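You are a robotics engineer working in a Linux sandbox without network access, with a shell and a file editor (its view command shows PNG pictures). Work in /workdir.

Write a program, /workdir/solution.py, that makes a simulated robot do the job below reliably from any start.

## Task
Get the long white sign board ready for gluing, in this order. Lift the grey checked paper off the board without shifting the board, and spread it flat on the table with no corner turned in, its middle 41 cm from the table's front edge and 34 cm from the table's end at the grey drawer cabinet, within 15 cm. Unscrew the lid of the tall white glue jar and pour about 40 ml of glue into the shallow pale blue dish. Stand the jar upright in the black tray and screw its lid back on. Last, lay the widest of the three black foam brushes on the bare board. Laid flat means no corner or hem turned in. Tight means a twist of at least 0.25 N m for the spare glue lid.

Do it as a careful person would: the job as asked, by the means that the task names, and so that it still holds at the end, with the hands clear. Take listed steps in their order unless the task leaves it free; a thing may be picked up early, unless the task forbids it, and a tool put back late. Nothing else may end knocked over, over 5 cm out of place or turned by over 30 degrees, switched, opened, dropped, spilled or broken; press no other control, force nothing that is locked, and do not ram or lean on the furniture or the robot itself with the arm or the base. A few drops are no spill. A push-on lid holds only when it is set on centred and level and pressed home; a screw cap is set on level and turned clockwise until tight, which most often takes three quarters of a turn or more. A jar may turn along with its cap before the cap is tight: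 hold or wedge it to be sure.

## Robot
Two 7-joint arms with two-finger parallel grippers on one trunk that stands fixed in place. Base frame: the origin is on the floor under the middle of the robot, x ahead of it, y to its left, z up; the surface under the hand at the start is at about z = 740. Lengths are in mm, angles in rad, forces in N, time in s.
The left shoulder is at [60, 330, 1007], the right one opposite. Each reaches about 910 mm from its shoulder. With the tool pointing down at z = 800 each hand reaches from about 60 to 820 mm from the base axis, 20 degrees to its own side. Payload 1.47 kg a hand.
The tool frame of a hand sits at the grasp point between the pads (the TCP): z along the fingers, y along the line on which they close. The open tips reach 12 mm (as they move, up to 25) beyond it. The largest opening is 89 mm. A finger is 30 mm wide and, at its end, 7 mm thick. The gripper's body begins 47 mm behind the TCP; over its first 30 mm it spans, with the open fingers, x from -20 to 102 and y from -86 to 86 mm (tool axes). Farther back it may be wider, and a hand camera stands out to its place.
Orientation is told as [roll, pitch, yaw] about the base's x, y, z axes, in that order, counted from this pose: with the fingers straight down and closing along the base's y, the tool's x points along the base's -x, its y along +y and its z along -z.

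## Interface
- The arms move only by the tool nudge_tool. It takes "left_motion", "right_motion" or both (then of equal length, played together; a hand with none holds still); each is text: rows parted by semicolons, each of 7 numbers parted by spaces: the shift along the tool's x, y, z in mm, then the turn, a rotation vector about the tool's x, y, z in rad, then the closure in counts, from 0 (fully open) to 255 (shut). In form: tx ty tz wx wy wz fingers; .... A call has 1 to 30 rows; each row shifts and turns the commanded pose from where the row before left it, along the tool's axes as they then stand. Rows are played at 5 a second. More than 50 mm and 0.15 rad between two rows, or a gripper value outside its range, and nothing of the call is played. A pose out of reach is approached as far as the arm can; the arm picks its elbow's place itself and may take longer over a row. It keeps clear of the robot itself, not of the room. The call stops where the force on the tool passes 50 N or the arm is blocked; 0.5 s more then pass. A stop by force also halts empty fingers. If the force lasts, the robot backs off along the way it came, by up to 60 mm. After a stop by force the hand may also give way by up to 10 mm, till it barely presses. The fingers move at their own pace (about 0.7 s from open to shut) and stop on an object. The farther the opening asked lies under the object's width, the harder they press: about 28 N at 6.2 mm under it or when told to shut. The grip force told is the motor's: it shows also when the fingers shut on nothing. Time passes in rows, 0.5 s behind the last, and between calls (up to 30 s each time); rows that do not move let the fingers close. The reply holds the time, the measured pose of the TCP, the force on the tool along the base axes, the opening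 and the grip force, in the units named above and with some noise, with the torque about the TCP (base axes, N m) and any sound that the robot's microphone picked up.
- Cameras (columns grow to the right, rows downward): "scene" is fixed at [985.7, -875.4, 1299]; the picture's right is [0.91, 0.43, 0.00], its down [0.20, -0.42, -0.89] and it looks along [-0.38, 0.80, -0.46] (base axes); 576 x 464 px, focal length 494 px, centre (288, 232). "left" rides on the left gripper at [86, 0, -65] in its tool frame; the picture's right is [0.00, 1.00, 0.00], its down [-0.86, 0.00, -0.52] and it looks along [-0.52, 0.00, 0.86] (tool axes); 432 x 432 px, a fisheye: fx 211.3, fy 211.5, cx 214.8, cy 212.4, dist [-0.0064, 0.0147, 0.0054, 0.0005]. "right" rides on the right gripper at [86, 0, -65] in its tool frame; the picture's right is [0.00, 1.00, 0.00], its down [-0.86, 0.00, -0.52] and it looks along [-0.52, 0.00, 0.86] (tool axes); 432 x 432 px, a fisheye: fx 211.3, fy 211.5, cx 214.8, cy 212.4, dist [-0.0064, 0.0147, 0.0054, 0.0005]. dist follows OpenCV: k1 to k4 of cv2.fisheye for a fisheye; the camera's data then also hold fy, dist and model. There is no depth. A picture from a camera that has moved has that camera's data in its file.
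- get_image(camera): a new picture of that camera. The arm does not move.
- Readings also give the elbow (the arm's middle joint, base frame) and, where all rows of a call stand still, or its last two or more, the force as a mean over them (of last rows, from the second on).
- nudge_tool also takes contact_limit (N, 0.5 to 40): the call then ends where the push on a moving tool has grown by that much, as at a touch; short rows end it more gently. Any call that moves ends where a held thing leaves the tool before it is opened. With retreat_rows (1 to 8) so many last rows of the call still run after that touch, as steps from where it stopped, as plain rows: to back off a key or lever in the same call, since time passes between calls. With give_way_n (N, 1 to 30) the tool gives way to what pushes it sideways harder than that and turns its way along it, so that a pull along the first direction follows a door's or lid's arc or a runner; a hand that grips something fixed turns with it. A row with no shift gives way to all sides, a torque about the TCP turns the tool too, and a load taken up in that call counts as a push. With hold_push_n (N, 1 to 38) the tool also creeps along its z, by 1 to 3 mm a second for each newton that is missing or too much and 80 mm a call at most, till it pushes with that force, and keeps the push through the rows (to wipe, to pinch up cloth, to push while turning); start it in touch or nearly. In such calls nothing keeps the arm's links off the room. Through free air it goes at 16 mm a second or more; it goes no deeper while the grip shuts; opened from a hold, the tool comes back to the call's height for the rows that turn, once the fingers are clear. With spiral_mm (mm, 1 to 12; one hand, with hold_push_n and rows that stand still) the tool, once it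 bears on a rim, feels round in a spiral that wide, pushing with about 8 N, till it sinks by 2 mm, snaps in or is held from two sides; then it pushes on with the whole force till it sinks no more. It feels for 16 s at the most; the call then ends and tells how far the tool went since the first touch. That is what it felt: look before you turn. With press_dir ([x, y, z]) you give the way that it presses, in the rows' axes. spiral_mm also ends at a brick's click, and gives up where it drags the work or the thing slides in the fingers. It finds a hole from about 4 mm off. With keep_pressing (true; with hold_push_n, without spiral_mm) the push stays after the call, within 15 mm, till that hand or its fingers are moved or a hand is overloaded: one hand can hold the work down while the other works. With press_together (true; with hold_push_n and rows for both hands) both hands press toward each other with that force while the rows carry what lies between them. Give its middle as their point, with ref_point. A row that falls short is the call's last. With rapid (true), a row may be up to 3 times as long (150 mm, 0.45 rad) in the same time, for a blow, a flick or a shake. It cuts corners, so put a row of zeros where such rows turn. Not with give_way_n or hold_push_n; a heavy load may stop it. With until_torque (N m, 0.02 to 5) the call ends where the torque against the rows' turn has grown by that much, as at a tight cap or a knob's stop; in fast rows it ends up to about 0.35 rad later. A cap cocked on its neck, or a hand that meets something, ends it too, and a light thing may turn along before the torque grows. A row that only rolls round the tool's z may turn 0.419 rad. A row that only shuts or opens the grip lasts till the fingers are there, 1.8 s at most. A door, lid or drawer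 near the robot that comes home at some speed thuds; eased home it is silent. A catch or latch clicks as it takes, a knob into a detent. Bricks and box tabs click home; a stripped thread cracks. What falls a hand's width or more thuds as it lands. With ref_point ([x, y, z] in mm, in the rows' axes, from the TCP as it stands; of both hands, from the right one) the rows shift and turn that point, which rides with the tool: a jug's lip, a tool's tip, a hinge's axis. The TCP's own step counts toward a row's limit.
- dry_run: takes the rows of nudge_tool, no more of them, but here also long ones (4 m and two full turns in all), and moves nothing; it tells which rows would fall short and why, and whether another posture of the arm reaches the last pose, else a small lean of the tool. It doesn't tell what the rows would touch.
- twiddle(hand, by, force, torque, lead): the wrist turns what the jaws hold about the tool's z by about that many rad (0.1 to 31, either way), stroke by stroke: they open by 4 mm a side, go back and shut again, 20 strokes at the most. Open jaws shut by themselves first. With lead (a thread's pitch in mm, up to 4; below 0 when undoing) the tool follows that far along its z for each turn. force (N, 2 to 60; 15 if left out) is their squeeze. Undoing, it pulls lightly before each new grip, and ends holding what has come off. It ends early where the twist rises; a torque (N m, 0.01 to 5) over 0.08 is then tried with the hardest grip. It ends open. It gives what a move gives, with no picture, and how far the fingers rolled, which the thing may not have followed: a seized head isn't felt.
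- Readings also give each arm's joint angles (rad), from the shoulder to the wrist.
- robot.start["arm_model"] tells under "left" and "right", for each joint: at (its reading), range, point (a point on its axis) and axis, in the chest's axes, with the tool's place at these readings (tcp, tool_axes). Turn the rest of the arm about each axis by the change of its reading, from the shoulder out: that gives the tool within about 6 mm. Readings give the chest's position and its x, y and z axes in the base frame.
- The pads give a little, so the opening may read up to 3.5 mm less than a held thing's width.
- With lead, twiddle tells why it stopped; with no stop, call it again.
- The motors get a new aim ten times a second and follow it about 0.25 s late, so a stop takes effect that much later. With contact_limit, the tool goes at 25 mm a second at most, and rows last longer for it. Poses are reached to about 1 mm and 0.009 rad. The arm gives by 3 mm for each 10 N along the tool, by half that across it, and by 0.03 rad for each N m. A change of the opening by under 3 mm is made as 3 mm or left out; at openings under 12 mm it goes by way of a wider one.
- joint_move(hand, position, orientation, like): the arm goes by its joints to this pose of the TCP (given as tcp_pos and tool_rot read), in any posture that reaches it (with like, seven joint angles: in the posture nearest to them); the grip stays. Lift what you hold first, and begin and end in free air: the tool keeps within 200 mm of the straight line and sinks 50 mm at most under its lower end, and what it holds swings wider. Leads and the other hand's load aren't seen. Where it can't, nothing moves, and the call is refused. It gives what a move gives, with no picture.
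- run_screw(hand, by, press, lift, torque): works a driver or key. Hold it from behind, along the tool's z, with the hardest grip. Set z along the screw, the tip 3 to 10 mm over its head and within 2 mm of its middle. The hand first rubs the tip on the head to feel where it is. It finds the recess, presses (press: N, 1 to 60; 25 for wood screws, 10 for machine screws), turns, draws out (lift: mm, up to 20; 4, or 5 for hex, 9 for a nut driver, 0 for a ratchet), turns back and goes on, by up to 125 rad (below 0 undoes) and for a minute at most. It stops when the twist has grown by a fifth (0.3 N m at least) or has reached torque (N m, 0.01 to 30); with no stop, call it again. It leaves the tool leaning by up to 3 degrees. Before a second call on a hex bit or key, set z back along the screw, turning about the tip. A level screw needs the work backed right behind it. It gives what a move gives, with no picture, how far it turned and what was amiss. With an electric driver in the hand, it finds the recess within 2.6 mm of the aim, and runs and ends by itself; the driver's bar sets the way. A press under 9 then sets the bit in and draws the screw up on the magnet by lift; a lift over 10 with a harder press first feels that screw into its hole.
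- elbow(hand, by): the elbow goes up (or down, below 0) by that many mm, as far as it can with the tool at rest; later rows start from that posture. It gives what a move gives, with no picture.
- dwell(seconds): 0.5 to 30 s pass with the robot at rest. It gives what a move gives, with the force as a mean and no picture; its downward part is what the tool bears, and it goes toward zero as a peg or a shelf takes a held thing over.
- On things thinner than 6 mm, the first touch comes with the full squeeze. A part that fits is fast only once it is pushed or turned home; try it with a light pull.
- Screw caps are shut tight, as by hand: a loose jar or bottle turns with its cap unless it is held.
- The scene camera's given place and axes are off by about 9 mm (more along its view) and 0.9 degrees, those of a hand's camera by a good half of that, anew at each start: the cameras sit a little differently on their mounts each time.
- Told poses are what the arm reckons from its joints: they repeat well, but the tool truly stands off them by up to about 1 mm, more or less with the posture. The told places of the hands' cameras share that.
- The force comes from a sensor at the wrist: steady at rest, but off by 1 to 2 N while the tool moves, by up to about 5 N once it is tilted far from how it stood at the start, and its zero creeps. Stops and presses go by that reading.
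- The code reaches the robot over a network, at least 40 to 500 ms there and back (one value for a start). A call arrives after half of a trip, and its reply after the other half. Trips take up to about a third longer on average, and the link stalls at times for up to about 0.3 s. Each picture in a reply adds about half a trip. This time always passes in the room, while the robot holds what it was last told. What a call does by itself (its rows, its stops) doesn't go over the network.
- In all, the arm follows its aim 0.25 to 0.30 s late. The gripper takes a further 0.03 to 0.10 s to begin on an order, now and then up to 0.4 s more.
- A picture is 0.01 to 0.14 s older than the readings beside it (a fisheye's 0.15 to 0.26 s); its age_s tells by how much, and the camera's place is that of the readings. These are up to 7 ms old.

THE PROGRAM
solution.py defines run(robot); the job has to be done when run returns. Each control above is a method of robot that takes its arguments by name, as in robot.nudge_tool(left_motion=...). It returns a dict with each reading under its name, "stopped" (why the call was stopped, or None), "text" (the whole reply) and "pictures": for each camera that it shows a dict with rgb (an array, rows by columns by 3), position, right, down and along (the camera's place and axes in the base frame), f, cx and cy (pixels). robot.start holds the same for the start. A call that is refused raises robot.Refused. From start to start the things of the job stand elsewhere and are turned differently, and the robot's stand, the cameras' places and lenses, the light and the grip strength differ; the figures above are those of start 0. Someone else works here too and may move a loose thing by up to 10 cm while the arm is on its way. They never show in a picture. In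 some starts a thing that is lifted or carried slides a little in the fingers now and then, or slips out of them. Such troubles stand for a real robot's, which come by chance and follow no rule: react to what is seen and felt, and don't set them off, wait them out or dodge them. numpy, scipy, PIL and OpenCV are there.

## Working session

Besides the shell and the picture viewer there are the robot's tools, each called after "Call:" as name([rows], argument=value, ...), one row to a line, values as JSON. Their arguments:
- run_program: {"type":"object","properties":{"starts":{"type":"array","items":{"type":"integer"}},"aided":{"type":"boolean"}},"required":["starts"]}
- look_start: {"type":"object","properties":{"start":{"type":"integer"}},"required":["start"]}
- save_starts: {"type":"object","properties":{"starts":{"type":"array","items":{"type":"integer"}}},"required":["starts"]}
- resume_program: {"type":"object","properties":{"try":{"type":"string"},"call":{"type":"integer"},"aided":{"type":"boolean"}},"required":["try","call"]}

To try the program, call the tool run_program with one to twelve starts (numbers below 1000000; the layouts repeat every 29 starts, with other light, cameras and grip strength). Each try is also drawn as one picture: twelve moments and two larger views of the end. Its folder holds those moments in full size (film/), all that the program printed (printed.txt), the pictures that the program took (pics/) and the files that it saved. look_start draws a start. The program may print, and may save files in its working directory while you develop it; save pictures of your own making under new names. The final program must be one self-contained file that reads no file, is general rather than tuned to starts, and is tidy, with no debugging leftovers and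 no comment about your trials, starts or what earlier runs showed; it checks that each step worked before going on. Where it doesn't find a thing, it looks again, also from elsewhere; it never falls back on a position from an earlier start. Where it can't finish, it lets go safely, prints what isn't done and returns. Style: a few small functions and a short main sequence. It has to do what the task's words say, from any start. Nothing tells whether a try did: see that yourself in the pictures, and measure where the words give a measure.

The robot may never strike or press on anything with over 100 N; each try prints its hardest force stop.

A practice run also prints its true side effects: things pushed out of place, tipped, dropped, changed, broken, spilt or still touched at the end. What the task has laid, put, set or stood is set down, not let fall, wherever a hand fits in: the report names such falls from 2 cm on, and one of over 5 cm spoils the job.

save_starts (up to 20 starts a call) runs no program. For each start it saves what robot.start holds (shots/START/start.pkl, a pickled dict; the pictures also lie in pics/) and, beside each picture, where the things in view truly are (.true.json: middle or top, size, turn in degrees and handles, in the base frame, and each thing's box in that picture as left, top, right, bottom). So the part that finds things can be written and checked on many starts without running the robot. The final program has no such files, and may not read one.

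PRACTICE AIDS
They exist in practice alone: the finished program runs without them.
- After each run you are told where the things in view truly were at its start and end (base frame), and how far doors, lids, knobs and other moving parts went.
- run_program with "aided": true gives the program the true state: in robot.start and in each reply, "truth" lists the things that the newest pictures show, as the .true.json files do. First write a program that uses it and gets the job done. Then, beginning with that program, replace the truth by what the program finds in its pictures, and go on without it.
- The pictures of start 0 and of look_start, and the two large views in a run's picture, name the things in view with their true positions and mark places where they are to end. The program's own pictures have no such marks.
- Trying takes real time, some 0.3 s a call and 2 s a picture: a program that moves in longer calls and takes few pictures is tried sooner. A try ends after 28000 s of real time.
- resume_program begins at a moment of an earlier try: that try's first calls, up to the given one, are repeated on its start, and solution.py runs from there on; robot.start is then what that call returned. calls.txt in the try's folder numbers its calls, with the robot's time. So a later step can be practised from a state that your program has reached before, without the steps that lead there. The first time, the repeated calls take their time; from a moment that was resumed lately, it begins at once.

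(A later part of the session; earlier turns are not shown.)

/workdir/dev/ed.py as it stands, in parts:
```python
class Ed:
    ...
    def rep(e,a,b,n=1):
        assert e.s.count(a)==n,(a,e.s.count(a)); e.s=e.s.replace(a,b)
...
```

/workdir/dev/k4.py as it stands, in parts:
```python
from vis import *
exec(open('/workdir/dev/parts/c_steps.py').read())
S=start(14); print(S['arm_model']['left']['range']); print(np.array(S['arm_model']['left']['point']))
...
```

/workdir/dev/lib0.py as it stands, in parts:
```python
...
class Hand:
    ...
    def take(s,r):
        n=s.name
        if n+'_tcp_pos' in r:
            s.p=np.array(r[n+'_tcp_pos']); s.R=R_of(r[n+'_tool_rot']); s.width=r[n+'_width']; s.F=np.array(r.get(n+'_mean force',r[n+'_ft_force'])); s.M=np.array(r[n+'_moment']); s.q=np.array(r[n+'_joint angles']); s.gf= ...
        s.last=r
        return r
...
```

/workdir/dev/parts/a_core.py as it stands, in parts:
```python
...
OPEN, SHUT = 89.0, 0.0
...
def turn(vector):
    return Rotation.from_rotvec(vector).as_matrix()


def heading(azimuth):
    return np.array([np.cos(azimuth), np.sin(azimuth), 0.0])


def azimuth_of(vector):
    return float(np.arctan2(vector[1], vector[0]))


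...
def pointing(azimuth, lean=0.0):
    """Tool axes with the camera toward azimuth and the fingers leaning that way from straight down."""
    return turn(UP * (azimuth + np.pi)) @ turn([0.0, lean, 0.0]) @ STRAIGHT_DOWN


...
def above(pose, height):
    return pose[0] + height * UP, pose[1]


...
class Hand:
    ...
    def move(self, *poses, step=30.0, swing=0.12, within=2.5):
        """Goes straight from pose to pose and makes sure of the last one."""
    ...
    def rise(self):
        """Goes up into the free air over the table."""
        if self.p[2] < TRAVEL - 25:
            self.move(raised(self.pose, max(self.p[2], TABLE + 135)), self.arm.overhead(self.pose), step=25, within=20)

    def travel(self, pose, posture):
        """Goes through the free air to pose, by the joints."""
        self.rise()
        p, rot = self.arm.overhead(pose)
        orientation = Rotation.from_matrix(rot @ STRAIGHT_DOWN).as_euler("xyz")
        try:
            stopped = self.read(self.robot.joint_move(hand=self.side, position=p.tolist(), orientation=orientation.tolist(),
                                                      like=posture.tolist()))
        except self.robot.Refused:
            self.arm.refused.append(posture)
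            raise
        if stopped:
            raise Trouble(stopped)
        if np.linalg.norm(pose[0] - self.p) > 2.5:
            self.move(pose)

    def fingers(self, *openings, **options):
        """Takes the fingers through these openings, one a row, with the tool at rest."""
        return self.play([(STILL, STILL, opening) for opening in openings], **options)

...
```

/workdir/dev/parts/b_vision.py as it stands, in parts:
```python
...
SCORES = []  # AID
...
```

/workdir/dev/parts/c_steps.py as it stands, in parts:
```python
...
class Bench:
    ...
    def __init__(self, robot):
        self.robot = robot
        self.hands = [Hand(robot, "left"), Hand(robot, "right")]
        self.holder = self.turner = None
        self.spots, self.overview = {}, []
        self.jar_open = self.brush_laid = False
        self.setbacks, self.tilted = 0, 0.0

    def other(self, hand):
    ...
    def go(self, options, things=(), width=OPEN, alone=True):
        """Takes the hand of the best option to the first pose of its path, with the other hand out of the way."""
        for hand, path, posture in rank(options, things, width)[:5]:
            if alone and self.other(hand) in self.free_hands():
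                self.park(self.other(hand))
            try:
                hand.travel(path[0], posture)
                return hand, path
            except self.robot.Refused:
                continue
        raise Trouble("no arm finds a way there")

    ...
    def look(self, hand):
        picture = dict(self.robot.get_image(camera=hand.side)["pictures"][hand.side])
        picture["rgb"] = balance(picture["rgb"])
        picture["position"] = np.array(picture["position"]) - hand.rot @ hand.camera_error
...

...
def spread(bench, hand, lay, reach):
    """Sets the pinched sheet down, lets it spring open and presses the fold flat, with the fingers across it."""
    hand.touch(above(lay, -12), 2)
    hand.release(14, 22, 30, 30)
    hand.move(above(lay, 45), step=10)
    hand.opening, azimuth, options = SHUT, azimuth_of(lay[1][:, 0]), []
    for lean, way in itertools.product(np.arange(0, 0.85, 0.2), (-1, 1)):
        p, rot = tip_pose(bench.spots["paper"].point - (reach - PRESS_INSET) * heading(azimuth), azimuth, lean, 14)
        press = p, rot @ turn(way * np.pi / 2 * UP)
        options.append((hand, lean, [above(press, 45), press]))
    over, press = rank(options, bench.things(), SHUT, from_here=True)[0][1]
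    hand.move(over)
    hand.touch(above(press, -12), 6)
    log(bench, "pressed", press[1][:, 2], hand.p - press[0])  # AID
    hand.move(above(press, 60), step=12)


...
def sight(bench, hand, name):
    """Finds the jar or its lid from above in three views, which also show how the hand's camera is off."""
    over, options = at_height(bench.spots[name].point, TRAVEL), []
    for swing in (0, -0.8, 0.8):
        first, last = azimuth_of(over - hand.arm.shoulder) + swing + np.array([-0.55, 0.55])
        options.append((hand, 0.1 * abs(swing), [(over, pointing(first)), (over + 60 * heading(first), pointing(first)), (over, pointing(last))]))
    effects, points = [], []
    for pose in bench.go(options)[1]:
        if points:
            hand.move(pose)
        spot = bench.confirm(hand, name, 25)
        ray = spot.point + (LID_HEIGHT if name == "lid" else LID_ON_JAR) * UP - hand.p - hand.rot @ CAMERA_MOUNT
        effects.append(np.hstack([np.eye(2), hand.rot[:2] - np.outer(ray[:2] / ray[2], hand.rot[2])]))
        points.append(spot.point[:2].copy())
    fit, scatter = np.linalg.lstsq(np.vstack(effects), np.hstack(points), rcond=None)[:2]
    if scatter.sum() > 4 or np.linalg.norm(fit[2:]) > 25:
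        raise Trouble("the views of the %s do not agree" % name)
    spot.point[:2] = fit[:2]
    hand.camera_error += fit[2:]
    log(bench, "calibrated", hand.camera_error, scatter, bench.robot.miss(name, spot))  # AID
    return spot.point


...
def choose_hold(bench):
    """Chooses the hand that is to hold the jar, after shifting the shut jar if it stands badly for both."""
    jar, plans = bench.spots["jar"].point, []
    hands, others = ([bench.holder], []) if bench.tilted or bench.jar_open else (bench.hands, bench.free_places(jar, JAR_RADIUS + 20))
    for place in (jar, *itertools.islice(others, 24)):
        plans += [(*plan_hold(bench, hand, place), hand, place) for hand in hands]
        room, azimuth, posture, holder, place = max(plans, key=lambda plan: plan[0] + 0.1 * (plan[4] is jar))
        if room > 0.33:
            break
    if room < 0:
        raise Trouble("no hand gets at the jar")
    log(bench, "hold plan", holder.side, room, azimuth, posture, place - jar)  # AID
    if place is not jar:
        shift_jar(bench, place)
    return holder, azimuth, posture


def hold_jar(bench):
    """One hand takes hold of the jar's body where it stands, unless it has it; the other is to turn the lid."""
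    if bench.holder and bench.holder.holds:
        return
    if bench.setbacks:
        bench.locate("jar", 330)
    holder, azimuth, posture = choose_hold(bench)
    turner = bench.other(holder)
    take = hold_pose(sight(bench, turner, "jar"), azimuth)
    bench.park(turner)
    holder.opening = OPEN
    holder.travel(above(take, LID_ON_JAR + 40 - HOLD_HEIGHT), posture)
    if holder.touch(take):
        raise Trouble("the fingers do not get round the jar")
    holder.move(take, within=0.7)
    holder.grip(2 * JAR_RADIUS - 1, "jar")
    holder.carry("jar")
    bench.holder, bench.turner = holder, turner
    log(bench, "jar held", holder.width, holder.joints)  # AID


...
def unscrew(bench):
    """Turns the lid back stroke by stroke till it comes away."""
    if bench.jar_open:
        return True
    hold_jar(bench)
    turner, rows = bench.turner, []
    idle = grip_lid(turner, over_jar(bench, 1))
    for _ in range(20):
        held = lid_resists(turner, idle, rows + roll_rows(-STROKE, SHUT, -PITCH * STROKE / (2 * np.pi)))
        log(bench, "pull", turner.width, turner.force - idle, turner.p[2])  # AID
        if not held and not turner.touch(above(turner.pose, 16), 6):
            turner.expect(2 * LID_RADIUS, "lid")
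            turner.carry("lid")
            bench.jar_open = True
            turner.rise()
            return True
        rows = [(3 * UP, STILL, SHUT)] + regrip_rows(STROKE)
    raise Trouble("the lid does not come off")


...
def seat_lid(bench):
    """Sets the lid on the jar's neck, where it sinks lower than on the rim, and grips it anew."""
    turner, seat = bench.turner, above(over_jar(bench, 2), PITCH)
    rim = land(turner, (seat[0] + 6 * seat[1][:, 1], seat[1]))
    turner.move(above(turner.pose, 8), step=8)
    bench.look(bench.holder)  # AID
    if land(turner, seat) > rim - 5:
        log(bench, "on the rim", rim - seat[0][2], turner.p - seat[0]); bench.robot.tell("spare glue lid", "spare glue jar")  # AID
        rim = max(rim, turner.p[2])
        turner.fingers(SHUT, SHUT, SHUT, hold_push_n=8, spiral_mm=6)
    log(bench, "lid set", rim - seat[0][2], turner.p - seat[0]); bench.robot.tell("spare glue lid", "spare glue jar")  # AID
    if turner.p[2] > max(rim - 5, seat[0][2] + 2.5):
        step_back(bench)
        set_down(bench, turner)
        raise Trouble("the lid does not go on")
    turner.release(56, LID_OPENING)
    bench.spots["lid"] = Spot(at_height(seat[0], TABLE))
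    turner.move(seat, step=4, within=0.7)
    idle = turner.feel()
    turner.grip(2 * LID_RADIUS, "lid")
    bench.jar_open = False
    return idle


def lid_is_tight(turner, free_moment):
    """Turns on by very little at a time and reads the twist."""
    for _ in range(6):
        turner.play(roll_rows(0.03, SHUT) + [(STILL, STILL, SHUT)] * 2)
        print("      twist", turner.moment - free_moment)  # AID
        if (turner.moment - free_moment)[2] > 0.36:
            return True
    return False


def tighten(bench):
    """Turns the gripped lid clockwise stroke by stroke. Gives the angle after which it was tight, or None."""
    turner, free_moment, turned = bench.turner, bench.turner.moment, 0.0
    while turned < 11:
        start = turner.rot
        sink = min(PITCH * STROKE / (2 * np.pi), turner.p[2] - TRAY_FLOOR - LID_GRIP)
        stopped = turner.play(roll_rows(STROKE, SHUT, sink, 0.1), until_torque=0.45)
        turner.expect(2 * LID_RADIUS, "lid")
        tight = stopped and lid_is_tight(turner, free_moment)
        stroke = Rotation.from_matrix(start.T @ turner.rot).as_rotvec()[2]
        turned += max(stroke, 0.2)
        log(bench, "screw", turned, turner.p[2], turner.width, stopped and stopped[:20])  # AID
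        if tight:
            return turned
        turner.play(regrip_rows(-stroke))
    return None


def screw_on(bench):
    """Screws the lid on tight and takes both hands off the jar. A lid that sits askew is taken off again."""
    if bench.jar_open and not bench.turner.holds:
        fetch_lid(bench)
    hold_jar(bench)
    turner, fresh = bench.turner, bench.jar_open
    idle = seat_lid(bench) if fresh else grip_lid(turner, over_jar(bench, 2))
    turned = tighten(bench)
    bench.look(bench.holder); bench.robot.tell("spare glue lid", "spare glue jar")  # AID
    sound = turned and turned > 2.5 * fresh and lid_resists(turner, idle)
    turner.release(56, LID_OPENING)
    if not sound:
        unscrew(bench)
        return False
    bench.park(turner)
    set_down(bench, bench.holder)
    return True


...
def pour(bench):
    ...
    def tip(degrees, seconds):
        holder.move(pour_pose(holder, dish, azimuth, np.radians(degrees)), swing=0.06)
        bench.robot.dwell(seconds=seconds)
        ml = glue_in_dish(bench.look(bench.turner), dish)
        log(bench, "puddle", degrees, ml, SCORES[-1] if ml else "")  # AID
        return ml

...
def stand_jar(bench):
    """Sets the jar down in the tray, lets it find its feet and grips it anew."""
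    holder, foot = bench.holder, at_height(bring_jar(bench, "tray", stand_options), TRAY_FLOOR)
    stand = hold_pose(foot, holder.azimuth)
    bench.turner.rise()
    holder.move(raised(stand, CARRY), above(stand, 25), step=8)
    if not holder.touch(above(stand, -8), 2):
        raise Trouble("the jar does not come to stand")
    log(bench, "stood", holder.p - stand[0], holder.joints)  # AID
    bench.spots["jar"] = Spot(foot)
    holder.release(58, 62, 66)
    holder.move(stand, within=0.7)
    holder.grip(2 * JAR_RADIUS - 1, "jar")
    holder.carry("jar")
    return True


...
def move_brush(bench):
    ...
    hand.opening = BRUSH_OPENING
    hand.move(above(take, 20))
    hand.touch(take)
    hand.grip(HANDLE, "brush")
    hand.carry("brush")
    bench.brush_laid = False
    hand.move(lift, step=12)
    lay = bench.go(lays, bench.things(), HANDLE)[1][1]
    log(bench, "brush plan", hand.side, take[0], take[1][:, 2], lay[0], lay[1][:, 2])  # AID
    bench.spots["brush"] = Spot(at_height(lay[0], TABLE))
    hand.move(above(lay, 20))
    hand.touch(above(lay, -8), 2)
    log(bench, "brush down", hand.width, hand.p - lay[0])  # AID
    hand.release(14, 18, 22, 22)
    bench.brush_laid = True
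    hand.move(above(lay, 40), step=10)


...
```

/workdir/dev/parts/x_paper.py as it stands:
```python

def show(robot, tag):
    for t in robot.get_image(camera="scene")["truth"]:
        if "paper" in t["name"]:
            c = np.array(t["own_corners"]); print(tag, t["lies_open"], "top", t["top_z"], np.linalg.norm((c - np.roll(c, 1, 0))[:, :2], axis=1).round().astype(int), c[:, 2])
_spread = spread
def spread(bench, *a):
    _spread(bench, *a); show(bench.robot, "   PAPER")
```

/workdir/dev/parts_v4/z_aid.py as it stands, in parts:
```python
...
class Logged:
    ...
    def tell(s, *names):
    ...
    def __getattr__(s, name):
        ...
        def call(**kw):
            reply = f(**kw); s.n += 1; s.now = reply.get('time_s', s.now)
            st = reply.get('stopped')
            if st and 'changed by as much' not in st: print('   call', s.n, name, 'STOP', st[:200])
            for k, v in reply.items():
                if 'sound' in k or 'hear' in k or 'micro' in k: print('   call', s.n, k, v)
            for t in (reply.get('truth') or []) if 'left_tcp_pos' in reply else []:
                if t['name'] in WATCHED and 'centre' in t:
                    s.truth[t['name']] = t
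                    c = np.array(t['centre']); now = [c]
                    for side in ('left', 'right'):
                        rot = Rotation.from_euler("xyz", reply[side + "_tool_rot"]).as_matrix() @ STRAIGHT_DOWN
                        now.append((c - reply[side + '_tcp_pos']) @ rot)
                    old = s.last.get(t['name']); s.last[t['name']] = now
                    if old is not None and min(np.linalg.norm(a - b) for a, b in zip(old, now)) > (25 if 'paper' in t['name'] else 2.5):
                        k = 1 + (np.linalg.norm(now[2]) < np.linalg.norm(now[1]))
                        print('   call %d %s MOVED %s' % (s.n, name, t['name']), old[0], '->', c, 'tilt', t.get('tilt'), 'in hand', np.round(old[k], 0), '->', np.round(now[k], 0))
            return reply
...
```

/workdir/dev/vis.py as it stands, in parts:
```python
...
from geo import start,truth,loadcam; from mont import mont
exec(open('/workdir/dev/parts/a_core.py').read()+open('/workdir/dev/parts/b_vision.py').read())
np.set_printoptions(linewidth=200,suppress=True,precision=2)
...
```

View /workdir/runs/048_start44/film.png

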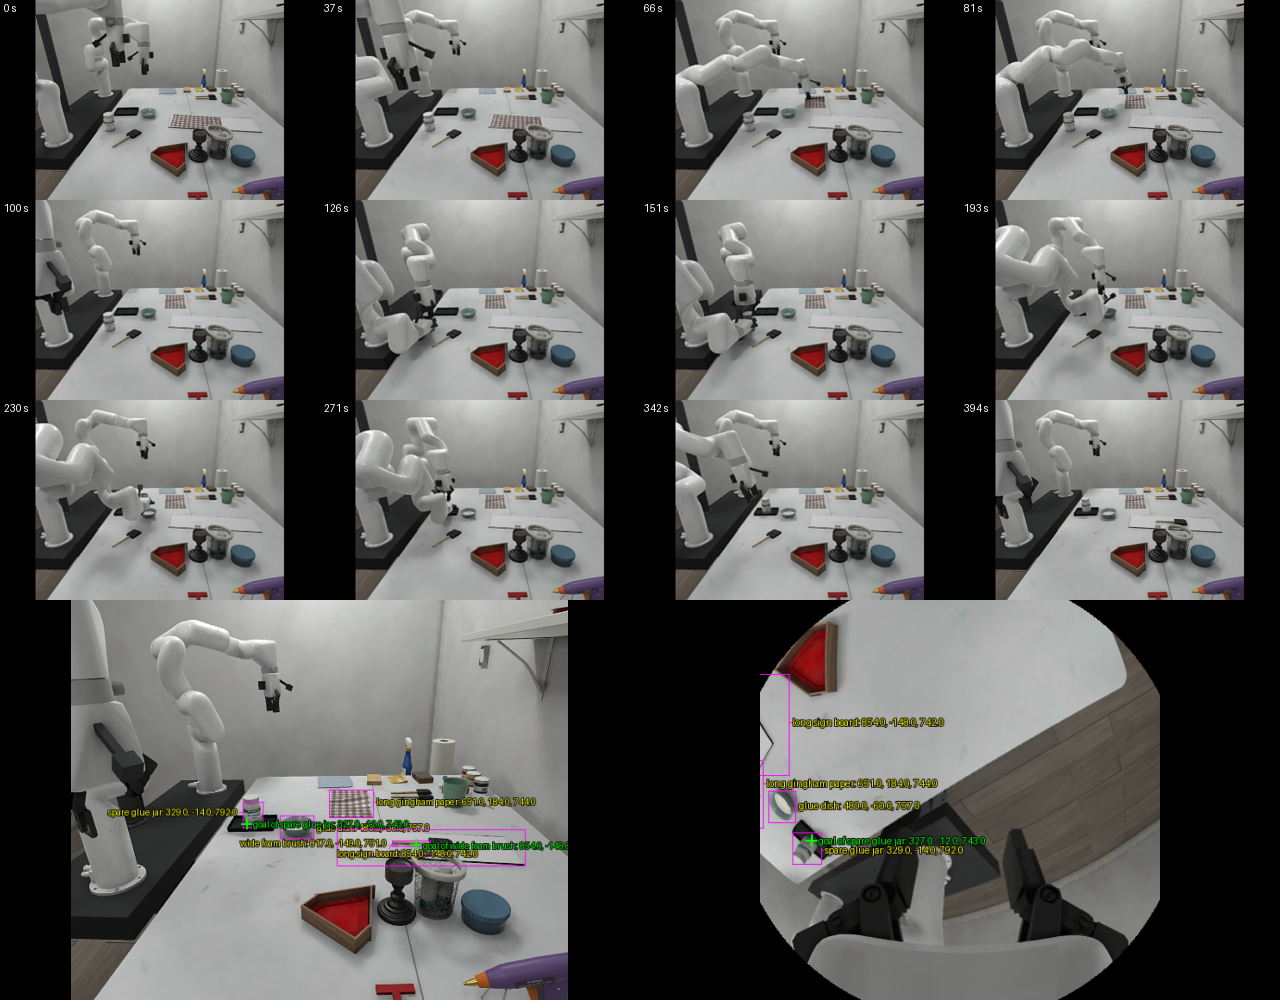

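```bash
cd /workdir/dev; python3 - <<'E'
from ed import Ed
with Ed('parts/c_steps.py') as e:
    e.rep('''        first, last = azimuth_of(over - hand.arm.shoulder) + swing + np.array([-0.55, 0.55])
        options.append((hand, 0.1 * abs(swing), [(over, pointing(first)), (over + 60 * heading(first), pointing(first)), (over, pointing(last))]))
''','''        first, last = (pointing(azimuth_of(over - hand.arm.shoulder) + swing + way) for way in (-0.55, 0.55))
        options += [(hand, 0.1 * abs(swing), [(over + aside * first[:, 1], first), (over, first), (over, last)]) for aside in (-65, 65)]
''')
    e.rep('''    hand.move(above(press, 60), step=12)
''','''    hand.move(above(press, 60), step=12)
''')
    e.rep('''        """Takes the hand of the best option to the first pose of its path, with the other hand out of the way."""
''','''        """Takes the hand of the best option to the first pose of its path, with the other hand out of the way.

        After setbacks, other good options get their turn.
        """
        options = [(hand, cost + 0.2 * self.setbacks * self.dice.random(), path) for hand, cost, path in options]
''')
    e.rep('''        self.setbacks, self.tilted = 0, 0.0
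''','''        self.setbacks, self.tilted, self.dice = 0, 0.0, np.random.default_rng(0)
''')
    e.rep('''    holder.opening = OPEN
''','')
    e.rep('''        log(bench, "pull", turner.width, turner.force - idle, turner.p[2])  # AID
''','''        if (idle - turner.force)[2] < 2.6: log(bench, "pull", _, turner.width, turner.force - idle, turner.p[2])  # AID
''')
    e.rep('''        log(bench, "puddle", degrees, ml, SCORES[-1] if ml else "")  # AID
''','''        if ml and seconds > 1: log(bench, "puddle", degrees, ml, SCORES[-1])  # AID
''')
    e.rep('''        log(bench, "screw", turned, turner.p[2], turner.width, stopped and stopped[:20])  # AID
''','''        if stopped: log(bench, "screw", turned, turner.p[2], turner.width, turner.moment - free_moment)  # AID
''')
    e.rep('''        print("      twist", turner.moment - free_moment)  # AID
''','')
    e.rep('''    log(bench, "lid set", rim - seat[0][2], turner.p - seat[0]); bench.robot.tell("spare glue lid", "spare glue jar")  # AID
''','''    log(bench, "lid set", rim - seat[0][2], turner.p - seat[0])  # AID
''')
    e.rep('''bench.look(bench.holder); bench.robot.tell("spare glue lid", "spare glue jar")  # AID''','''bench.look(bench.holder); bench.robot.tell("spare glue lid")  # AID''')
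    e.rep('''    log(bench, "jar held", holder.width, holder.joints)  # AID
''','')
    e.rep('''    log(bench, "stood", holder.p - stand[0], holder.joints)  # AID
''','')
    e.rep('''    log(bench, "brush plan", hand.side, take[0], take[1][:, 2], lay[0], lay[1][:, 2])  # AID
''','')
    e.rep('''holder.side, room, azimuth, posture, place - jar)''','''holder.side, room, azimuth, place - jar)''')
with Ed('parts/a_core.py') as e:
    e.rep('''        """Goes through the free air to pose, by the joints."""
        self.rise()
''','''        """Goes through the free air to pose, by the joints; empty fingers are open on the way."""
        self.rise()
        if not self.holds and self.opening < OPEN:
            self.fingers(OPEN, OPEN)
''')
with Ed('parts/z_aid.py') as e:
    e.rep("if st and 'changed by as much' not in st:","if st and 'changed by as much' not in st and 'torque grew' not in st:")
    e.rep("(25 if 'paper' in t['name'] else 2.5)","(60 if 'paper' in t['name'] else 2.5)")
E
cat >> parts/x_paper.py <<'E'
_log = log
def log(bench, tag, *v):
    if tag == "glance":
        v = v[1:]; bench.robot.buf = bench.robot.__dict__.get("buf", "") + " %s %.2f" % (v[0], v[1]); return
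    if bench.robot.__dict__.get("buf"): print("      saw" + bench.robot.buf); bench.robot.buf = ""
    _log(bench, tag, *v)
E
bash build.sh dev; KEYS="TROUBLE,rim" OMP_NUM_THREADS=1 timeout 560 python3 fake.py 0 | cut -c1-200; bash build.sh dev x_paper.py
```

```text
0 | t369 calls 171 cpu5 gap45
1 | t331 calls 156 cpu4 gap88
2 | t358 calls 168 cpu5 gap92
3 | t333 calls 156 cpu4 gap92
4 | t365 calls 171 cpu5 gap87
5 | t331 calls 156 cpu4 gap99
6 | t330 calls 154 cpu4 gap56
7 | t329 calls 154 cpu4 gap83
8 | t332 calls 154 cpu5 gap97
9 | t326 calls 155 cpu5 gap26
10 | t367 calls 170 cpu5 gap99
11 | t370 calls 170 cpu5 gap72
12 | t332 calls 155 cpu4 gap99
13 | t334 calls 156 cpu4 gap84
14 | t370 calls 170 cpu4 gap99
15 | t368 calls 170 cpu4 gap99
16 | t328 calls 153 cpu4 gap97
17 | t332 calls 154 cpu4 gap86
18 | t333 calls 155 cpu4 gap98
19 | t335 calls 156 cpu4 gap98
20 | t331 calls 154 cpu4 gap81
21 | t357 calls 168 cpu4 gap79
22 | t369 calls 169 cpu5 gap42
23 | t363 calls 171 cpu5 gap39
24 | t331 calls 155 cpu4 gap95
25 | t326 calls 154 cpu4 gap83
26 | t332 calls 155 cpu4 gap99
27 | t372 calls 171 cpu5 gap67
28 | t328 calls 154 cpu4 gap99
```

Call:
run_program(starts=[42,43,41,46,49,60], aided=true)

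```text
start 42: the program ran to its end; ended at 395 s after 198 calls; force stops 0; side effects: none; picture: runs/049_start42/film.png
truly, at the start (base frame, mm): long gingham paper middle [995.0, -139.0, 745.0], its own corners [[1149.0, -177.0, 745.0], [1112.0, -32.0, 745.0], [841.0, -101.0, 745.0], [878.0, -247.0, 745.0]], 100% lying open; left of the table top [635.0, 170.0, 740.0], turned -90.0 degrees; spare glue jar middle [336.0, -31.0, 788.0], turned -16.0 degrees; glue dish middle [480.0, -60.0, 757.0], turned -90.0 degrees; black drip tray top [409.0, -328.0, 743.0], turned -8.0 degrees; wide foam brush middle [297.0, -506.0, 746.0], turned -12.0 degrees; long sign board middle [912.0, -165.0, 742.0], turned 108.0 degrees; spare glue lid middle [336.0, -31.0, 832.0], turned -16.0 degrees; black drip tray middle [409.0, -330.0, 748.0], turned -8.0 degrees; house-shaped wooden box middle [643.0, -439.0, 758.0], turned -130.0 degrees; red house plaque middle [639.0, -443.0, 749.0], turned -130.0 degrees; wide foam brush head middle [374.0, -523.0, 747.0]; black candle holder middle [737.0, -430.0, 799.0], turned -90.0 degrees; masking tape roll middle [818.0, -412.0, 849.0], turned -55.0 degrees; round foam dauber head middle [802.0, -422.0, 804.0]; blue rag middle [589.0, 416.0, 743.0], its own corners [[507.0, 486.0, 743.0], [519.0, 339.0, 743.0], [665.0, 347.0, 746.0], [654.0, 494.0, 743.0]], 100% lying open
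truly, at the end (base frame, mm): long gingham paper middle [632.0, 169.0, 745.0], its own corners [[774.0, 100.0, 740.0], [768.0, 250.0, 740.0], [490.0, 230.0, 750.0], [498.0, 98.0, 758.0]], 98% lying open; left of the table top [635.0, 170.0, 740.0], turned -90.0 degrees; spare glue jar middle [410.0, -329.0, 792.0], turned -39.0 degrees; glue dish middle [480.0, -60.0, 757.0], turned -90.0 degrees; black drip tray top [409.0, -328.0, 743.0], turned -8.0 degrees; wide foam brush middle [755.0, -213.0, 751.0], turned 18.0 degrees; long sign board middle [912.0, -165.0, 742.0], turned 108.0 degrees; spare glue lid middle [410.0, -329.0, 836.0], turned -23.0 degrees; black drip tray middle [409.0, -330.0, 748.0], turned -8.0 degrees
  17.8 #12 survey [0.96 0.87 0.95 0.63 0.78 0.93] corner@(223 510) paper(-0.5 +8.1) tray(-1.5 +7.7) dish(+7.3 -11.3) jar(-3.6 +7.6) brush(+2.7 +6.5)
      saw paper(-3.1 +3.9) 0.86 paper(-1.9 +2.8) 0.86
  52.9 #25 paper lifted right 1.7 [ 0.62  0.17 -0.76]
  73.2 #32 pressed [ 0.  0. -1.] [1.52 0.08 1.5 ]
   PAPER 0.98 top 760.0 [276 150 279 132] [740. 740. 750. 758.]
      saw paper(-0.1 -9.0) 0.90
  85.0 #39 hold plan left 0.76 -1.5 [0. 0. 0.]
      saw jar(-3.7 +3.8) 1.09 jar(-4.1 +4.3) 1.01 jar(-5.8 -1.6) 0.90
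  97.4 #46 calibrated [-1.69 -5.3  -1.62] [0.03] jar(-0.2 -0.0)
      saw jar(+0.6 -0.3) 1.16
 131.2 #60 pull 1 49.6 [ 2.66 -0.33 -2.12] 850.1
 158.0 #66 pull 7 50.5 [ 0.15 -0.03 -0.02] 853.2
      saw dish(-3.2 +0.9) 0.74
 198.7 #100 puddle 66 5.3 (17.4, 51.8, 0.69)
 205.5 #106 puddle 69 12.36 (27.8, 51.8, 0.6)
 212.6 #109 puddle 76.2 25.62 (39.4, 51.9, 0.61)
 218.1 #112 puddle 45 34.57 (41.4, 51.8, 0.66)
   call 130 nudge_tool MOVED spare glue lid [ 409. -330.  955.] -> [ 404. -331.  867.] tilt 0 in hand [ 1.  0. 15.] -> [ 0. -1. 12.]
      saw tray(+0.2 +0.8) 0.96 jar(+0.2 +0.1) 0.86
 259.5 #137 on the rim 7.9 [ 0.74 -0.11  4.4 ]
      true spare glue lid [411.0, -330.0, 847.0] -25.0 0 [840.0, 855.0]
      true spare glue jar [410.0, -330.0, 792.0] -38.0 0 [744.0, 840.0]
   call 138 nudge_tool STOP stopped in row 3 (right hand): it sank and bears again, or is held from two sides; the commanded pose is now the measured one
 263.8 #138 lid set 7.9 [-0.66  1.29 -4.6 ]
 317.1 #159 screw 6.26 855.4 50.8 [ 0.02 -0.03  0.44]
      true spare glue lid [410.0, -328.0, 836.0] -23.0 0 [828.0, 844.0]
      saw board(+0.8 +2.5) 1.11 brush(+7.1 -1.0) 0.98 brush(+6.1 -1.4) 0.98
 370.5 #186 brush down 9.9 [ 0.1   0.11 -0.46]

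start 43: the program ran to its end; ended at 386 s after 192 calls; force stops 0; side effects: none; picture: runs/049_start43/film.png
truly, at the start (base frame, mm): long gingham paper middle [790.0, -66.0, 745.0], its own corners [[634.0, -33.0, 745.0], [676.0, -177.0, 745.0], [945.0, -99.0, 745.0], [903.0, 45.0, 745.0]], 100% lying open; left of the table top [635.0, 220.0, 740.0], turned -90.0 degrees; spare glue jar middle [374.0, 28.0, 788.0], turned -53.0 degrees; glue dish middle [480.0, -10.0, 757.0], turned -90.0 degrees; black drip tray top [270.0, -202.0, 743.0], turned -5.0 degrees; wide foam brush middle [259.0, -554.0, 746.0], turned 44.0 degrees; long sign board middle [872.0, -37.0, 742.0], turned -70.0 degrees; spare glue lid middle [374.0, 28.0, 832.0], turned -53.0 degrees; black drip tray middle [270.0, -204.0, 748.0], turned -5.0 degrees; house-shaped wooden box middle [643.0, -389.0, 758.0], turned -130.0 degrees; red house plaque middle [639.0, -393.0, 749.0], turned -130.0 degrees; wide foam brush head middle [316.0, -499.0, 747.0]; black candle holder middle [737.0, -380.0, 799.0], turned -90.0 degrees
truly, at the end (base frame, mm): long gingham paper middle [639.0, 233.0, 746.0], its own corners [[494.0, 281.0, 755.0], [506.0, 155.0, 745.0], [784.0, 174.0, 740.0], [769.0, 323.0, 740.0]], 98% lying open; left of the table top [635.0, 220.0, 740.0], turned -90.0 degrees; spare glue jar middle [272.0, -203.0, 792.0], turned -76.0 degrees; glue dish middle [480.0, -10.0, 757.0], turned -90.0 degrees; black drip tray top [270.0, -202.0, 743.0], turned -5.0 degrees; wide foam brush middle [712.0, -95.0, 751.0], turned 19.0 degrees; long sign board middle [872.0, -37.0, 742.0], turned -70.0 degrees; blue rag middle [589.0, 466.0, 743.0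], its own corners [[507.0, 536.0, 743.0], [519.0, 389.0, 743.0], [665.0, 397.0, 746.0], [655.0, 544.0, 743.0]], 100% lying open; spare glue lid middle [272.0, -203.0, 836.0], turned -66.0 degrees
  15.9 #12 survey [0.97 0.77 0.76 0.73 0.84 0.92] corner@(223 565) paper(-2.4 -4.6) tray(-6.6 -1.0) dish(+3.6 +0.1) jar(+2.4 -3.0) brush(-3.7 +3.0)
      saw paper(-4.8 -4.4) 0.89 paper(-7.4 -7.0) 0.86
  52.7 #24 paper lifted right 1.6 [ 0.1   0.03 -1.  ]
  69.5 #30 pressed [ 0.  0. -1.] [0.98 0.68 3.1 ]
   PAPER 0.98 top 763.0 [278 127 279 150] [755. 745. 740. 740.]
      saw paper(+3.9 -4.1) 0.90
  79.7 #37 hold plan left 0.64 -1.7 [0. 0. 0.]
      saw jar(-5.1 -1.9) 1.06 jar(-4.8 -2.4) 0.96 jar(+1.4 -4.6) 0.93
  91.6 #44 calibrated [-6.66  2.35  1.75] [0.01] jar(+0.0 +1.5)
      saw jar(+0.8 +1.7) 1.15
 150.8 #64 pull 7 50.4 [-0.32  0.34 -0.2 ] 852.8
      saw dish(+0.1 +2.2) 0.77
 187.8 #95 puddle 63 6.86 (20.2, 50.9, 0.62)
 194.1 #101 puddle 66 15.63 (31.5, 51.1, 0.66)
 200.8 #104 puddle 72.84 31.87 (40.9, 51.2, 0.64)
 205.9 #107 puddle 45 44.1 (42.4, 51.0, 0.67)
      saw tray(+2.7 +1.5) 0.81 jar(+0.3 +1.7) 0.91
 250.8 #132 lid set 8.5 [-0.08  0.42 -1.4 ]
 301.8 #153 screw 6.28 855.0 50.8 [ 0.   -0.01  0.46]
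      true spare glue lid [271.0, -203.0, 836.0] -67.0 0 [828.0, 843.0]
   call 174 nudge_tool MOVED wide foam brush [ 259. -554.  746.] -> [ 262. -553.  746.] tilt 0 in hand [-42.  -2.  14.] -> [-39.  -1.  15.]
      saw board(-0.6 -1.3) 0.78 brush(+7.0 +4.6) 0.97 brush(+6.3 +4.9) 0.97
 358.3 #180 brush down 10.1 [ 0.37 -0.45  2.04]

start 41: the program ran to its end; ended at 409 s after 196 calls; force stops 0; side effects: none; picture: runs/049_start41/film.png
truly, at the start (base frame, mm): long gingham paper middle [816.0, -235.0, 745.0], its own corners [[679.0, -154.0, 745.0], [673.0, -304.0, 745.0], [952.0, -316.0, 745.0], [959.0, -166.0, 745.0]], 100% lying open; left of the table top [635.0, 70.0, 740.0], turned -90.0 degrees; spare glue jar middle [248.0, -442.0, 788.0], turned -40.0 degrees; glue dish middle [480.0, -160.0, 757.0], turned -90.0 degrees; black drip tray top [306.0, -186.0, 743.0], turned -71.0 degrees; wide foam brush middle [352.0, -292.0, 746.0], turned 176.0 degrees; long sign board middle [903.0, -234.0, 742.0], turned -89.0 degrees; spare glue lid middle [248.0, -442.0, 832.0], turned -40.0 degrees; wide foam brush head middle [273.0, -286.0, 747.0]; house-shaped wooden box middle [643.0, -539.0, 758.0], turned -130.0 degrees; red house plaque middle [639.0, -543.0, 749.0], turned -130.0 degrees; black drip tray middle [305.0, -187.0, 748.0], turned -71.0 degrees
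truly, at the end (base frame, mm): long gingham paper middle [634.0, 98.0, 746.0], its own corners [[491.0, 152.0, 757.0], [499.0, 24.0, 748.0], [778.0, 33.0, 740.0], [767.0, 183.0, 740.0]], 98% lying open; left of the table top [635.0, 70.0, 740.0], turned -90.0 degrees; spare glue jar middle [307.0, -185.0, 792.0], turned -53.0 degrees; glue dish middle [480.0, -160.0, 757.0], turned -90.0 degrees; black drip tray top [306.0, -186.0, 743.0], turned -71.0 degrees; wide foam brush middle [732.0, -223.0, 751.0], turned -23.0 degrees; long sign board middle [902.0, -238.0, 742.0], turned -88.0 degrees; house-shaped wooden box middle [643.0, -539.0, 758.0], turned -130.0 degrees; red house plaque middle [639.0, -543.0, 749.0], turned -130.0 degrees
  17.0 #12 survey [0.99 0.9  0.82 0.77 1.33 0.92] corner@(223 433) paper(-5.8 -2.3) tray(-5.5 +0.3) dish(-5.0 -5.2) jar(-5.8 +2.8) brush(-10.5 +2.2)
      saw paper(-5.9 -4.4) 0.90 paper(-5.6 -6.3) 0.87
  57.0 #24 paper lifted right 1.7 [ 0.  0. -1.]
  75.0 #30 pressed [ 0.  0. -1.] [0.22 0.71 0.6 ]
   PAPER 0.98 top 761.0 [278 128 279 150] [757. 748. 740. 740.]
      saw paper(+0.8 -4.9) 0.91
  87.0 #37 hold plan left 0.39 -1.7 [0. 0. 0.]
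      saw jar(-4.8 +5.3) 1.08 jar(-4.8 +3.6) 1.05 jar(-4.4 -1.3) 1.10
  98.8 #44 calibrated [-5.33  3.37  2.3 ] [1.13] jar(-0.1 +2.0)
      saw jar(+0.9 +1.7) 1.04
 160.7 #64 pull 7 50.5 [-0.64 -0.02 -0.53] 853.9
      saw dish(-1.7 -1.2) 0.73
 201.5 #95 puddle 63 4.26 (15.5, 50.7, 0.64)
 208.6 #101 puddle 66 12.56 (28.0, 50.7, 0.67)
 215.9 #104 puddle 73.61 29.1 (40.3, 50.8, 0.6)
 221.4 #107 puddle 45 37.35 (41.7, 50.9, 0.69)
      saw tray(+3.5 +3.5) 0.87 jar(-0.5 +0.2) 0.94
 266.9 #132 lid set 9.0 [0.08 0.55 0.1 ]
 321.8 #155 screw 6.29 854.2 50.5 [-0.06  0.06  0.44]
      true spare glue lid [307.0, -185.0, 836.0] -45.0 0 [828.0, 843.0]
      saw board(-4.0 -0.6) 1.04 brush(-7.0 +2.6) 0.96 brush(-7.4 +3.0) 0.96
 385.3 #184 brush down 9.9 [-0.01  0.08 -0.09]
   call 185 nudge_tool MOVED wide foam brush [ 732. -218.  751.] -> [ 732. -223.  750.] tilt 2 in hand [-27.  -1.  21.] -> [-25.   4.  22.]
   call 185 nudge_tool MOVED long sign board [ 903. -234.  742.] -> [ 902. -238.  742.] tilt 0 in hand [136. -50.  46.] -> [137. -44.  46.]

start 46: the program ran to its end; ended at 417 s after 198 calls; force stops 0; side effects: none; picture: runs/049_start46/film.png
truly, at the start (base frame, mm): long gingham paper middle [833.0, -188.0, 745.0], its own corners [[701.0, -99.0, 745.0], [686.0, -248.0, 745.0], [964.0, -277.0, 745.0], [980.0, -128.0, 745.0]], 100% lying open; left of the table top [635.0, 170.0, 740.0], turned -90.0 degrees; spare glue jar middle [433.0, -377.0, 788.0], turned 3.0 degrees; glue dish middle [480.0, -60.0, 757.0], turned -90.0 degrees; black drip tray top [288.0, -150.0, 743.0], turned 88.0 degrees; wide foam brush middle [421.0, -179.0, 746.0], turned -60.0 degrees; long sign board middle [920.0, -192.0, 742.0], turned -92.0 degrees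; spare glue lid middle [433.0, -377.0, 832.0], turned 3.0 degrees; wide foam brush head middle [460.0, -247.0, 747.0]; black drip tray middle [289.0, -150.0, 748.0], turned 88.0 degrees
truly, at the end (base frame, mm): long gingham paper middle [622.0, 185.0, 747.0], its own corners [[483.0, 239.0, 766.0], [485.0, 115.0, 747.0], [764.0, 118.0, 740.0], [756.0, 267.0, 740.0]], 97% lying open; left of the table top [635.0, 170.0, 740.0], turned -90.0 degrees; spare glue jar middle [289.0, -152.0, 792.0], turned -20.0 degrees; glue dish middle [480.0, -60.0, 757.0], turned -90.0 degrees; black drip tray top [288.0, -150.0, 743.0], turned 88.0 degrees; wide foam brush middle [755.0, -179.0, 751.0], turned -3.0 degrees; long sign board middle [920.0, -192.0, 742.0], turned -92.0 degrees
  17.6 #12 survey [0.93 0.89 0.82 0.76 1.26 0.94] corner@(217 520) paper(+5.1 +0.3) tray(+1.6 +2.6) dish(+3.1 +1.5) jar(+0.6 +1.6) brush(+5.7 -5.9)
      saw paper(+1.6 -1.2) 0.88 paper(-3.3 +0.2) 0.81
  56.4 #24 paper lifted right 1.7 [ 0.  0. -1.]
  74.5 #30 pressed [ 0.  0. -1.] [ 0.87 -0.12  2.7 ]
   PAPER 0.97 top 766.0 [274 124 279 149] [766. 747. 740. 740.]
      saw paper(+0.3 +2.7) 0.89
  85.8 #37 hold plan left 0.76 -1.5 [0. 0. 0.]
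      saw jar(-1.8 -1.6) 1.09 jar(-1.3 -0.2) 1.05 jar(+0.8 -0.5) 1.12
  96.8 #44 calibrated [ 1.85  1.79 -4.16] [0.14] jar(+0.0 +1.1)
      saw jar(-0.3 +0.5) 1.01
 160.2 #68 pull 7 50.8 [ 1.07 -0.68 -0.32] 853.4
      saw dish(-3.0 +2.2) 0.75
 204.5 #105 puddle 69 8.27 (22.7, 51.2, 0.76)
 211.7 #108 puddle 77.49 27.76 (40.0, 51.4, 0.69)
 217.1 #111 puddle 45 32.5 (41.1, 51.3, 0.76)
      saw tray(+1.0 -1.1) 0.87 jar(+0.0 -0.1) 0.91
 261.0 #136 on the rim 9.3 [ 0.39 -0.1   8.5 ]
      true spare glue lid [291.0, -153.0, 847.0] -13.0 2 [838.0, 856.0]
      true spare glue jar [290.0, -152.0, 792.0] -19.0 0 [744.0, 840.0]
 278.7 #137 lid set 9.3 [-3.31  0.1   0.2 ]
 334.3 #159 screw 6.27 854.4 49.6 [ 0.01 -0.01  0.5 ]
      true spare glue lid [289.0, -152.0, 836.0] -11.0 0 [828.0, 844.0]
   call 180 nudge_tool MOVED wide foam brush [ 421. -179.  746.] -> [ 424. -181.  745.] tilt 5 in hand [-40.   2.  14.] -> [-37.  -0.  15.]
      saw board(+2.6 +3.2) 1.01 brush(+3.7 -4.7) 0.97 brush(+4.2 -5.7) 0.97
 389.7 #186 brush down 9.9 [0.24 0.84 0.94]

start 49: the program ran to its end; ended at 476 s after 200 calls; force stops 0; side effects: none; picture: runs/049_start49/film.png
truly, at the start (base frame, mm): long gingham paper middle [822.0, -191.0, 745.0], its own corners [[710.0, -304.0, 745.0], [854.0, -346.0, 745.0], [933.0, -78.0, 745.0], [789.0, -35.0, 745.0]], 100% lying open; left of the table top [635.0, 120.0, 740.0], turned -90.0 degrees; spare glue jar middle [276.0, -87.0, 788.0], turned 174.0 degrees; glue dish middle [480.0, -110.0, 757.0], turned -90.0 degrees; black drip tray top [443.0, -380.0, 743.0], turned 162.0 degrees; wide foam brush middle [261.0, -430.0, 745.0], turned 144.0 degrees; long sign board middle [842.0, -106.0, 742.0], turned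 -13.0 degrees; black drip tray middle [443.0, -379.0, 748.0], turned 162.0 degrees; house-shaped wooden box middle [643.0, -489.0, 758.0], turned -130.0 degrees; red house plaque middle [639.0, -493.0, 749.0], turned -130.0 degrees; black candle holder middle [737.0, -480.0, 799.0], turned -90.0 degrees; spare glue lid middle [276.0, -87.0, 832.0], turned 174.0 degrees; masking tape roll middle [818.0, -461.0, 849.0], turned -55.0 degrees; round foam dauber head middle [802.0, -472.0, 804.0]; short foam dauber head middle [817.0, -442.0, 793.0]; mesh pen cup middle [818.0, -461.0, 792.0], turned -90.0 degrees
truly, at the end (base frame, mm): long gingham paper middle [621.0, 115.0, 747.0], its own corners [[551.0, -16.0, 740.0], [700.0, -17.0, 751.0], [683.0, 255.0, 740.0], [536.0, 235.0, 758.0]], 94% lying open; left of the table top [635.0, 120.0, 740.0], turned -90.0 degrees; spare glue jar middle [443.0, -381.0, 792.0], turned -178.0 degrees; glue dish middle [480.0, -110.0, 757.0], turned -90.0 degrees; black drip tray top [443.0, -380.0, 743.0], turned 162.0 degrees; wide foam brush middle [816.0, -208.0, 753.0], turned 76.0 degrees; long sign board middle [845.0, -106.0, 743.0], turned -13.0 degrees; spare glue lid middle [443.0, -381.0, 836.0], turned -176.0 degrees; black drip tray middle [444.0, -379.0, 748.0], turned 162.0 degrees
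  22.6 #12 survey [0.91 0.82 0.96 0.65 1.49 0.89] corner@(216 475) paper(-2.4 -1.5) tray(+0.8 -5.1) dish(-2.6 -1.7) jar(-5.2 +6.4) brush(-8.7 -2.5)
      saw paper(+0.9 +0.7) 0.75 paper(+6.9 +8.2) 0.73
  66.7 #24 paper lifted right 1.6 [ 0.19 -0.07 -0.98]
  87.9 #31 pressed [ 0.  0. -1.] [ 0.96 -0.12  1.9 ]
   PAPER 0.94 top 771.0 [251 149 273 148] [740. 751. 740. 758.]
      saw paper(-5.8 -4.0) 0.88
 101.8 #38 hold plan left 0.55 -1.7 [0. 0. 0.]
      saw jar(-2.7 -14.0) 1.11 jar(-4.0 -7.8) 1.16 jar(+4.7 -7.8) 1.09
 116.4 #45 calibrated [  1.59   5.25 -16.93] [0.21] jar(-0.5 +0.1)
      saw jar(+0.5 -0.4) 1.13
 185.3 #65 pull 7 50.8 [ 0.08  0.02 -0.5 ] 853.2
      saw dish(-2.8 -0.8) 0.73
 247.3 #105 puddle 72 10.46 (25.6, 50.5, 0.41)
 255.6 #108 puddle 80.28 47.03 (42.7, 50.6, 0.41)
 262.5 #111 puddle 45 44.17 (42.4, 50.2, 0.49)
      saw tray(+0.3 -1.5) 0.95 jar(+0.3 -1.2) 0.80
 316.4 #138 lid set 8.0 [-0.26 -0.06 -0.9 ]
 377.8 #160 screw 6.27 854.7 50.5 [-0.02 -0.02  0.47]
      true spare glue lid [442.0, -381.0, 836.0] -177.0 0 [828.0, 843.0]
   call 184 nudge_tool MOVED wide foam brush [ 260. -430.  875.] -> [ 259. -431.  947.] tilt 5 in hand [-37.   1.  15.] -> [-36.   0.  13.]
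      saw board(+0.6 -2.7) 0.95 brush(-4.2 +2.3) 0.92 brush(-5.1 +2.3) 0.93
 447.1 #188 brush down 9.9 [-0.06 -0.11  1.  ]

start 60: the program ran to its end; ended at 457 s after 243 calls; force stops 0; side effects: none; picture: runs/049_start60/film.png
truly, at the start (base frame, mm): long gingham paper middle [761.0, -10.0, 745.0], its own corners [[670.0, 120.0, 745.0], [602.0, -15.0, 745.0], [853.0, -140.0, 745.0], [920.0, -6.0, 745.0]], 100% lying open; left of the table top [635.0, 270.0, 740.0], turned -90.0 degrees; spare glue jar middle [410.0, -292.0, 788.0], turned -97.0 degrees; glue dish middle [480.0, 40.0, 757.0], turned -90.0 degrees; black drip tray top [286.0, 20.0, 743.0], turned 3.0 degrees; wide foam brush middle [446.0, -445.0, 746.0], turned 100.0 degrees; long sign board middle [841.0, -45.0, 742.0], turned -113.0 degrees; spare glue lid middle [410.0, -292.0, 832.0], turned -97.0 degrees; black drip tray middle [286.0, 18.0, 748.0], turned 3.0 degrees; wide foam brush head middle [432.0, -368.0, 747.0]; house-shaped wooden box middle [643.0, -339.0, 758.0], turned -130.0 degrees; red house plaque middle [639.0, -343.0, 749.0], turned -130.0 degrees
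truly, at the end (base frame, mm): long gingham paper middle [626.0, 281.0, 745.0], its own corners [[486.0, 347.0, 761.0], [488.0, 209.0, 754.0], [766.0, 209.0, 740.0], [763.0, 359.0, 740.0]], 100% lying open; left of the table top [635.0, 270.0, 740.0], turned -90.0 degrees; spare glue jar middle [287.0, 21.0, 792.0], turned -52.0 degrees; glue dish middle [480.0, 40.0, 757.0], turned -90.0 degrees; black drip tray top [286.0, 20.0, 743.0], turned 3.0 degrees; wide foam brush middle [690.0, 21.0, 751.0], turned -24.0 degrees; long sign board middle [842.0, -45.0, 742.0], turned -113.0 degrees; blue rag middle [589.0, 516.0, 743.0], its own corners [[507.0, 586.0, 743.0], [519.0, 439.0, 743.0], [665.0, 447.0, 746.0], [655.0, 594.0, 743.0]], 100% lying open
  14.2 #12 survey [0.95 0.8  0.91 0.83 1.53 0.93] corner@(225 618) paper(-23.1 +13.2) tray(+0.4 +3.7) dish(+1.4 +3.2) jar(+1.6 +0.2) brush(+1.6 +4.4)
      saw paper(+9.0 -1.2) 0.82 paper(+1.2 +8.3) 0.79
  44.2 #24 paper lifted left 1.4 [ 0.  0. -1.]
  60.7 #30 pressed [ 0.  0. -1.] [-0.56 -0.02  1.5 ]
   PAPER 1.0 top 761.0 [277 138 278 150] [761. 754. 740. 740.]
      saw paper(+1.4 +0.7) 0.89
  68.8 #36 hold plan right 0.37 0.9 [25.  43.3  0. ]
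      saw jar(+1.7 -2.9) 1.09 jar(+1.8 -2.6) 1.05 jar(+3.7 +1.1) 1.11
  80.3 #43 calibrated [ 3.72  2.1  -0.93] [0.] jar(-0.3 +0.7)
      saw jar(+4.2 -1.9) 0.95 jar(+3.0 -0.0) 0.92 jar(+1.6 +1.7) 0.92
 106.6 #59 calibrated [ 1.85 -2.87 -3.59] [1.8] jar(+0.1 -0.8)
 109.8 #60 TROUBLE unscrew it found no way there; nothing moved
      saw jar(+0.5 +3.5) 1.04
 111.9 #62 hold plan right 0.49 0.9 [25.  43.3  0. ]
      saw jar(-0.4 +0.9) 0.98 jar(-0.1 +1.4) 1.04 jar(-1.2 +1.2) 1.05
 121.0 #68 calibrated [ 4.45  1.11 -2.49] [0.01] jar(-0.6 +0.5)
      saw jar(+2.4 -0.7) 1.06 jar(+1.6 -0.8) 0.99 jar(+0.3 -0.7) 0.96
 149.2 #85 calibrated [ 1.22 -2.46 -5.29] [0.19] jar(+1.2 -1.9)
      saw jar(+1.5 -2.4) 1.13
 178.2 #100 pull 0 50.8 [-0.96  2.46 -1.53] 849.6
 182.6 #101 pull 1 50.4 [-1.3   2.37 -1.65] 849.6
 187.0 #102 pull 2 49.7 [-1.06  2.24 -1.44] 849.8
 192.6 #104 pull 3 50.4 [-0.84  1.85 -1.96] 850.5
 201.4 #106 pull 5 50.8 [-0.48  1.33 -2.14] 851.0
 210.2 #108 pull 7 50.0 [-0.49  2.41 -0.61] 853.0
      saw dish(-3.2 -0.7) 0.83
 253.1 #143 puddle 66 6.85 (20.1, 52.0, 0.7)
 259.6 #149 puddle 69 17.77 (33.6, 52.2, 0.63)
 266.3 #152 puddle 74.81 33.36 (41.2, 52.2, 0.66)
 271.4 #155 puddle 45 41.03 (42.1, 52.2, 0.66)
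      saw tray(+0.2 +1.5) 0.89 jar(+1.8 +0.5) 0.73
 314.3 #179 lid set 8.1 [-0.79 -0.2  -1.8 ]
 365.6 #200 screw 6.29 854.7 50.8 [-0.04 -0.06  0.45]
      true spare glue lid [288.0, 22.0, 836.0] -45.0 0 [828.0, 843.0]
      saw board(+4.0 -2.4) 1.02 brush(-0.2 +6.4) 0.98 brush(-0.9 +6.0) 0.98
 429.7 #229 brush down 10.1 [ 0.36 -0.32 -0.65]
```

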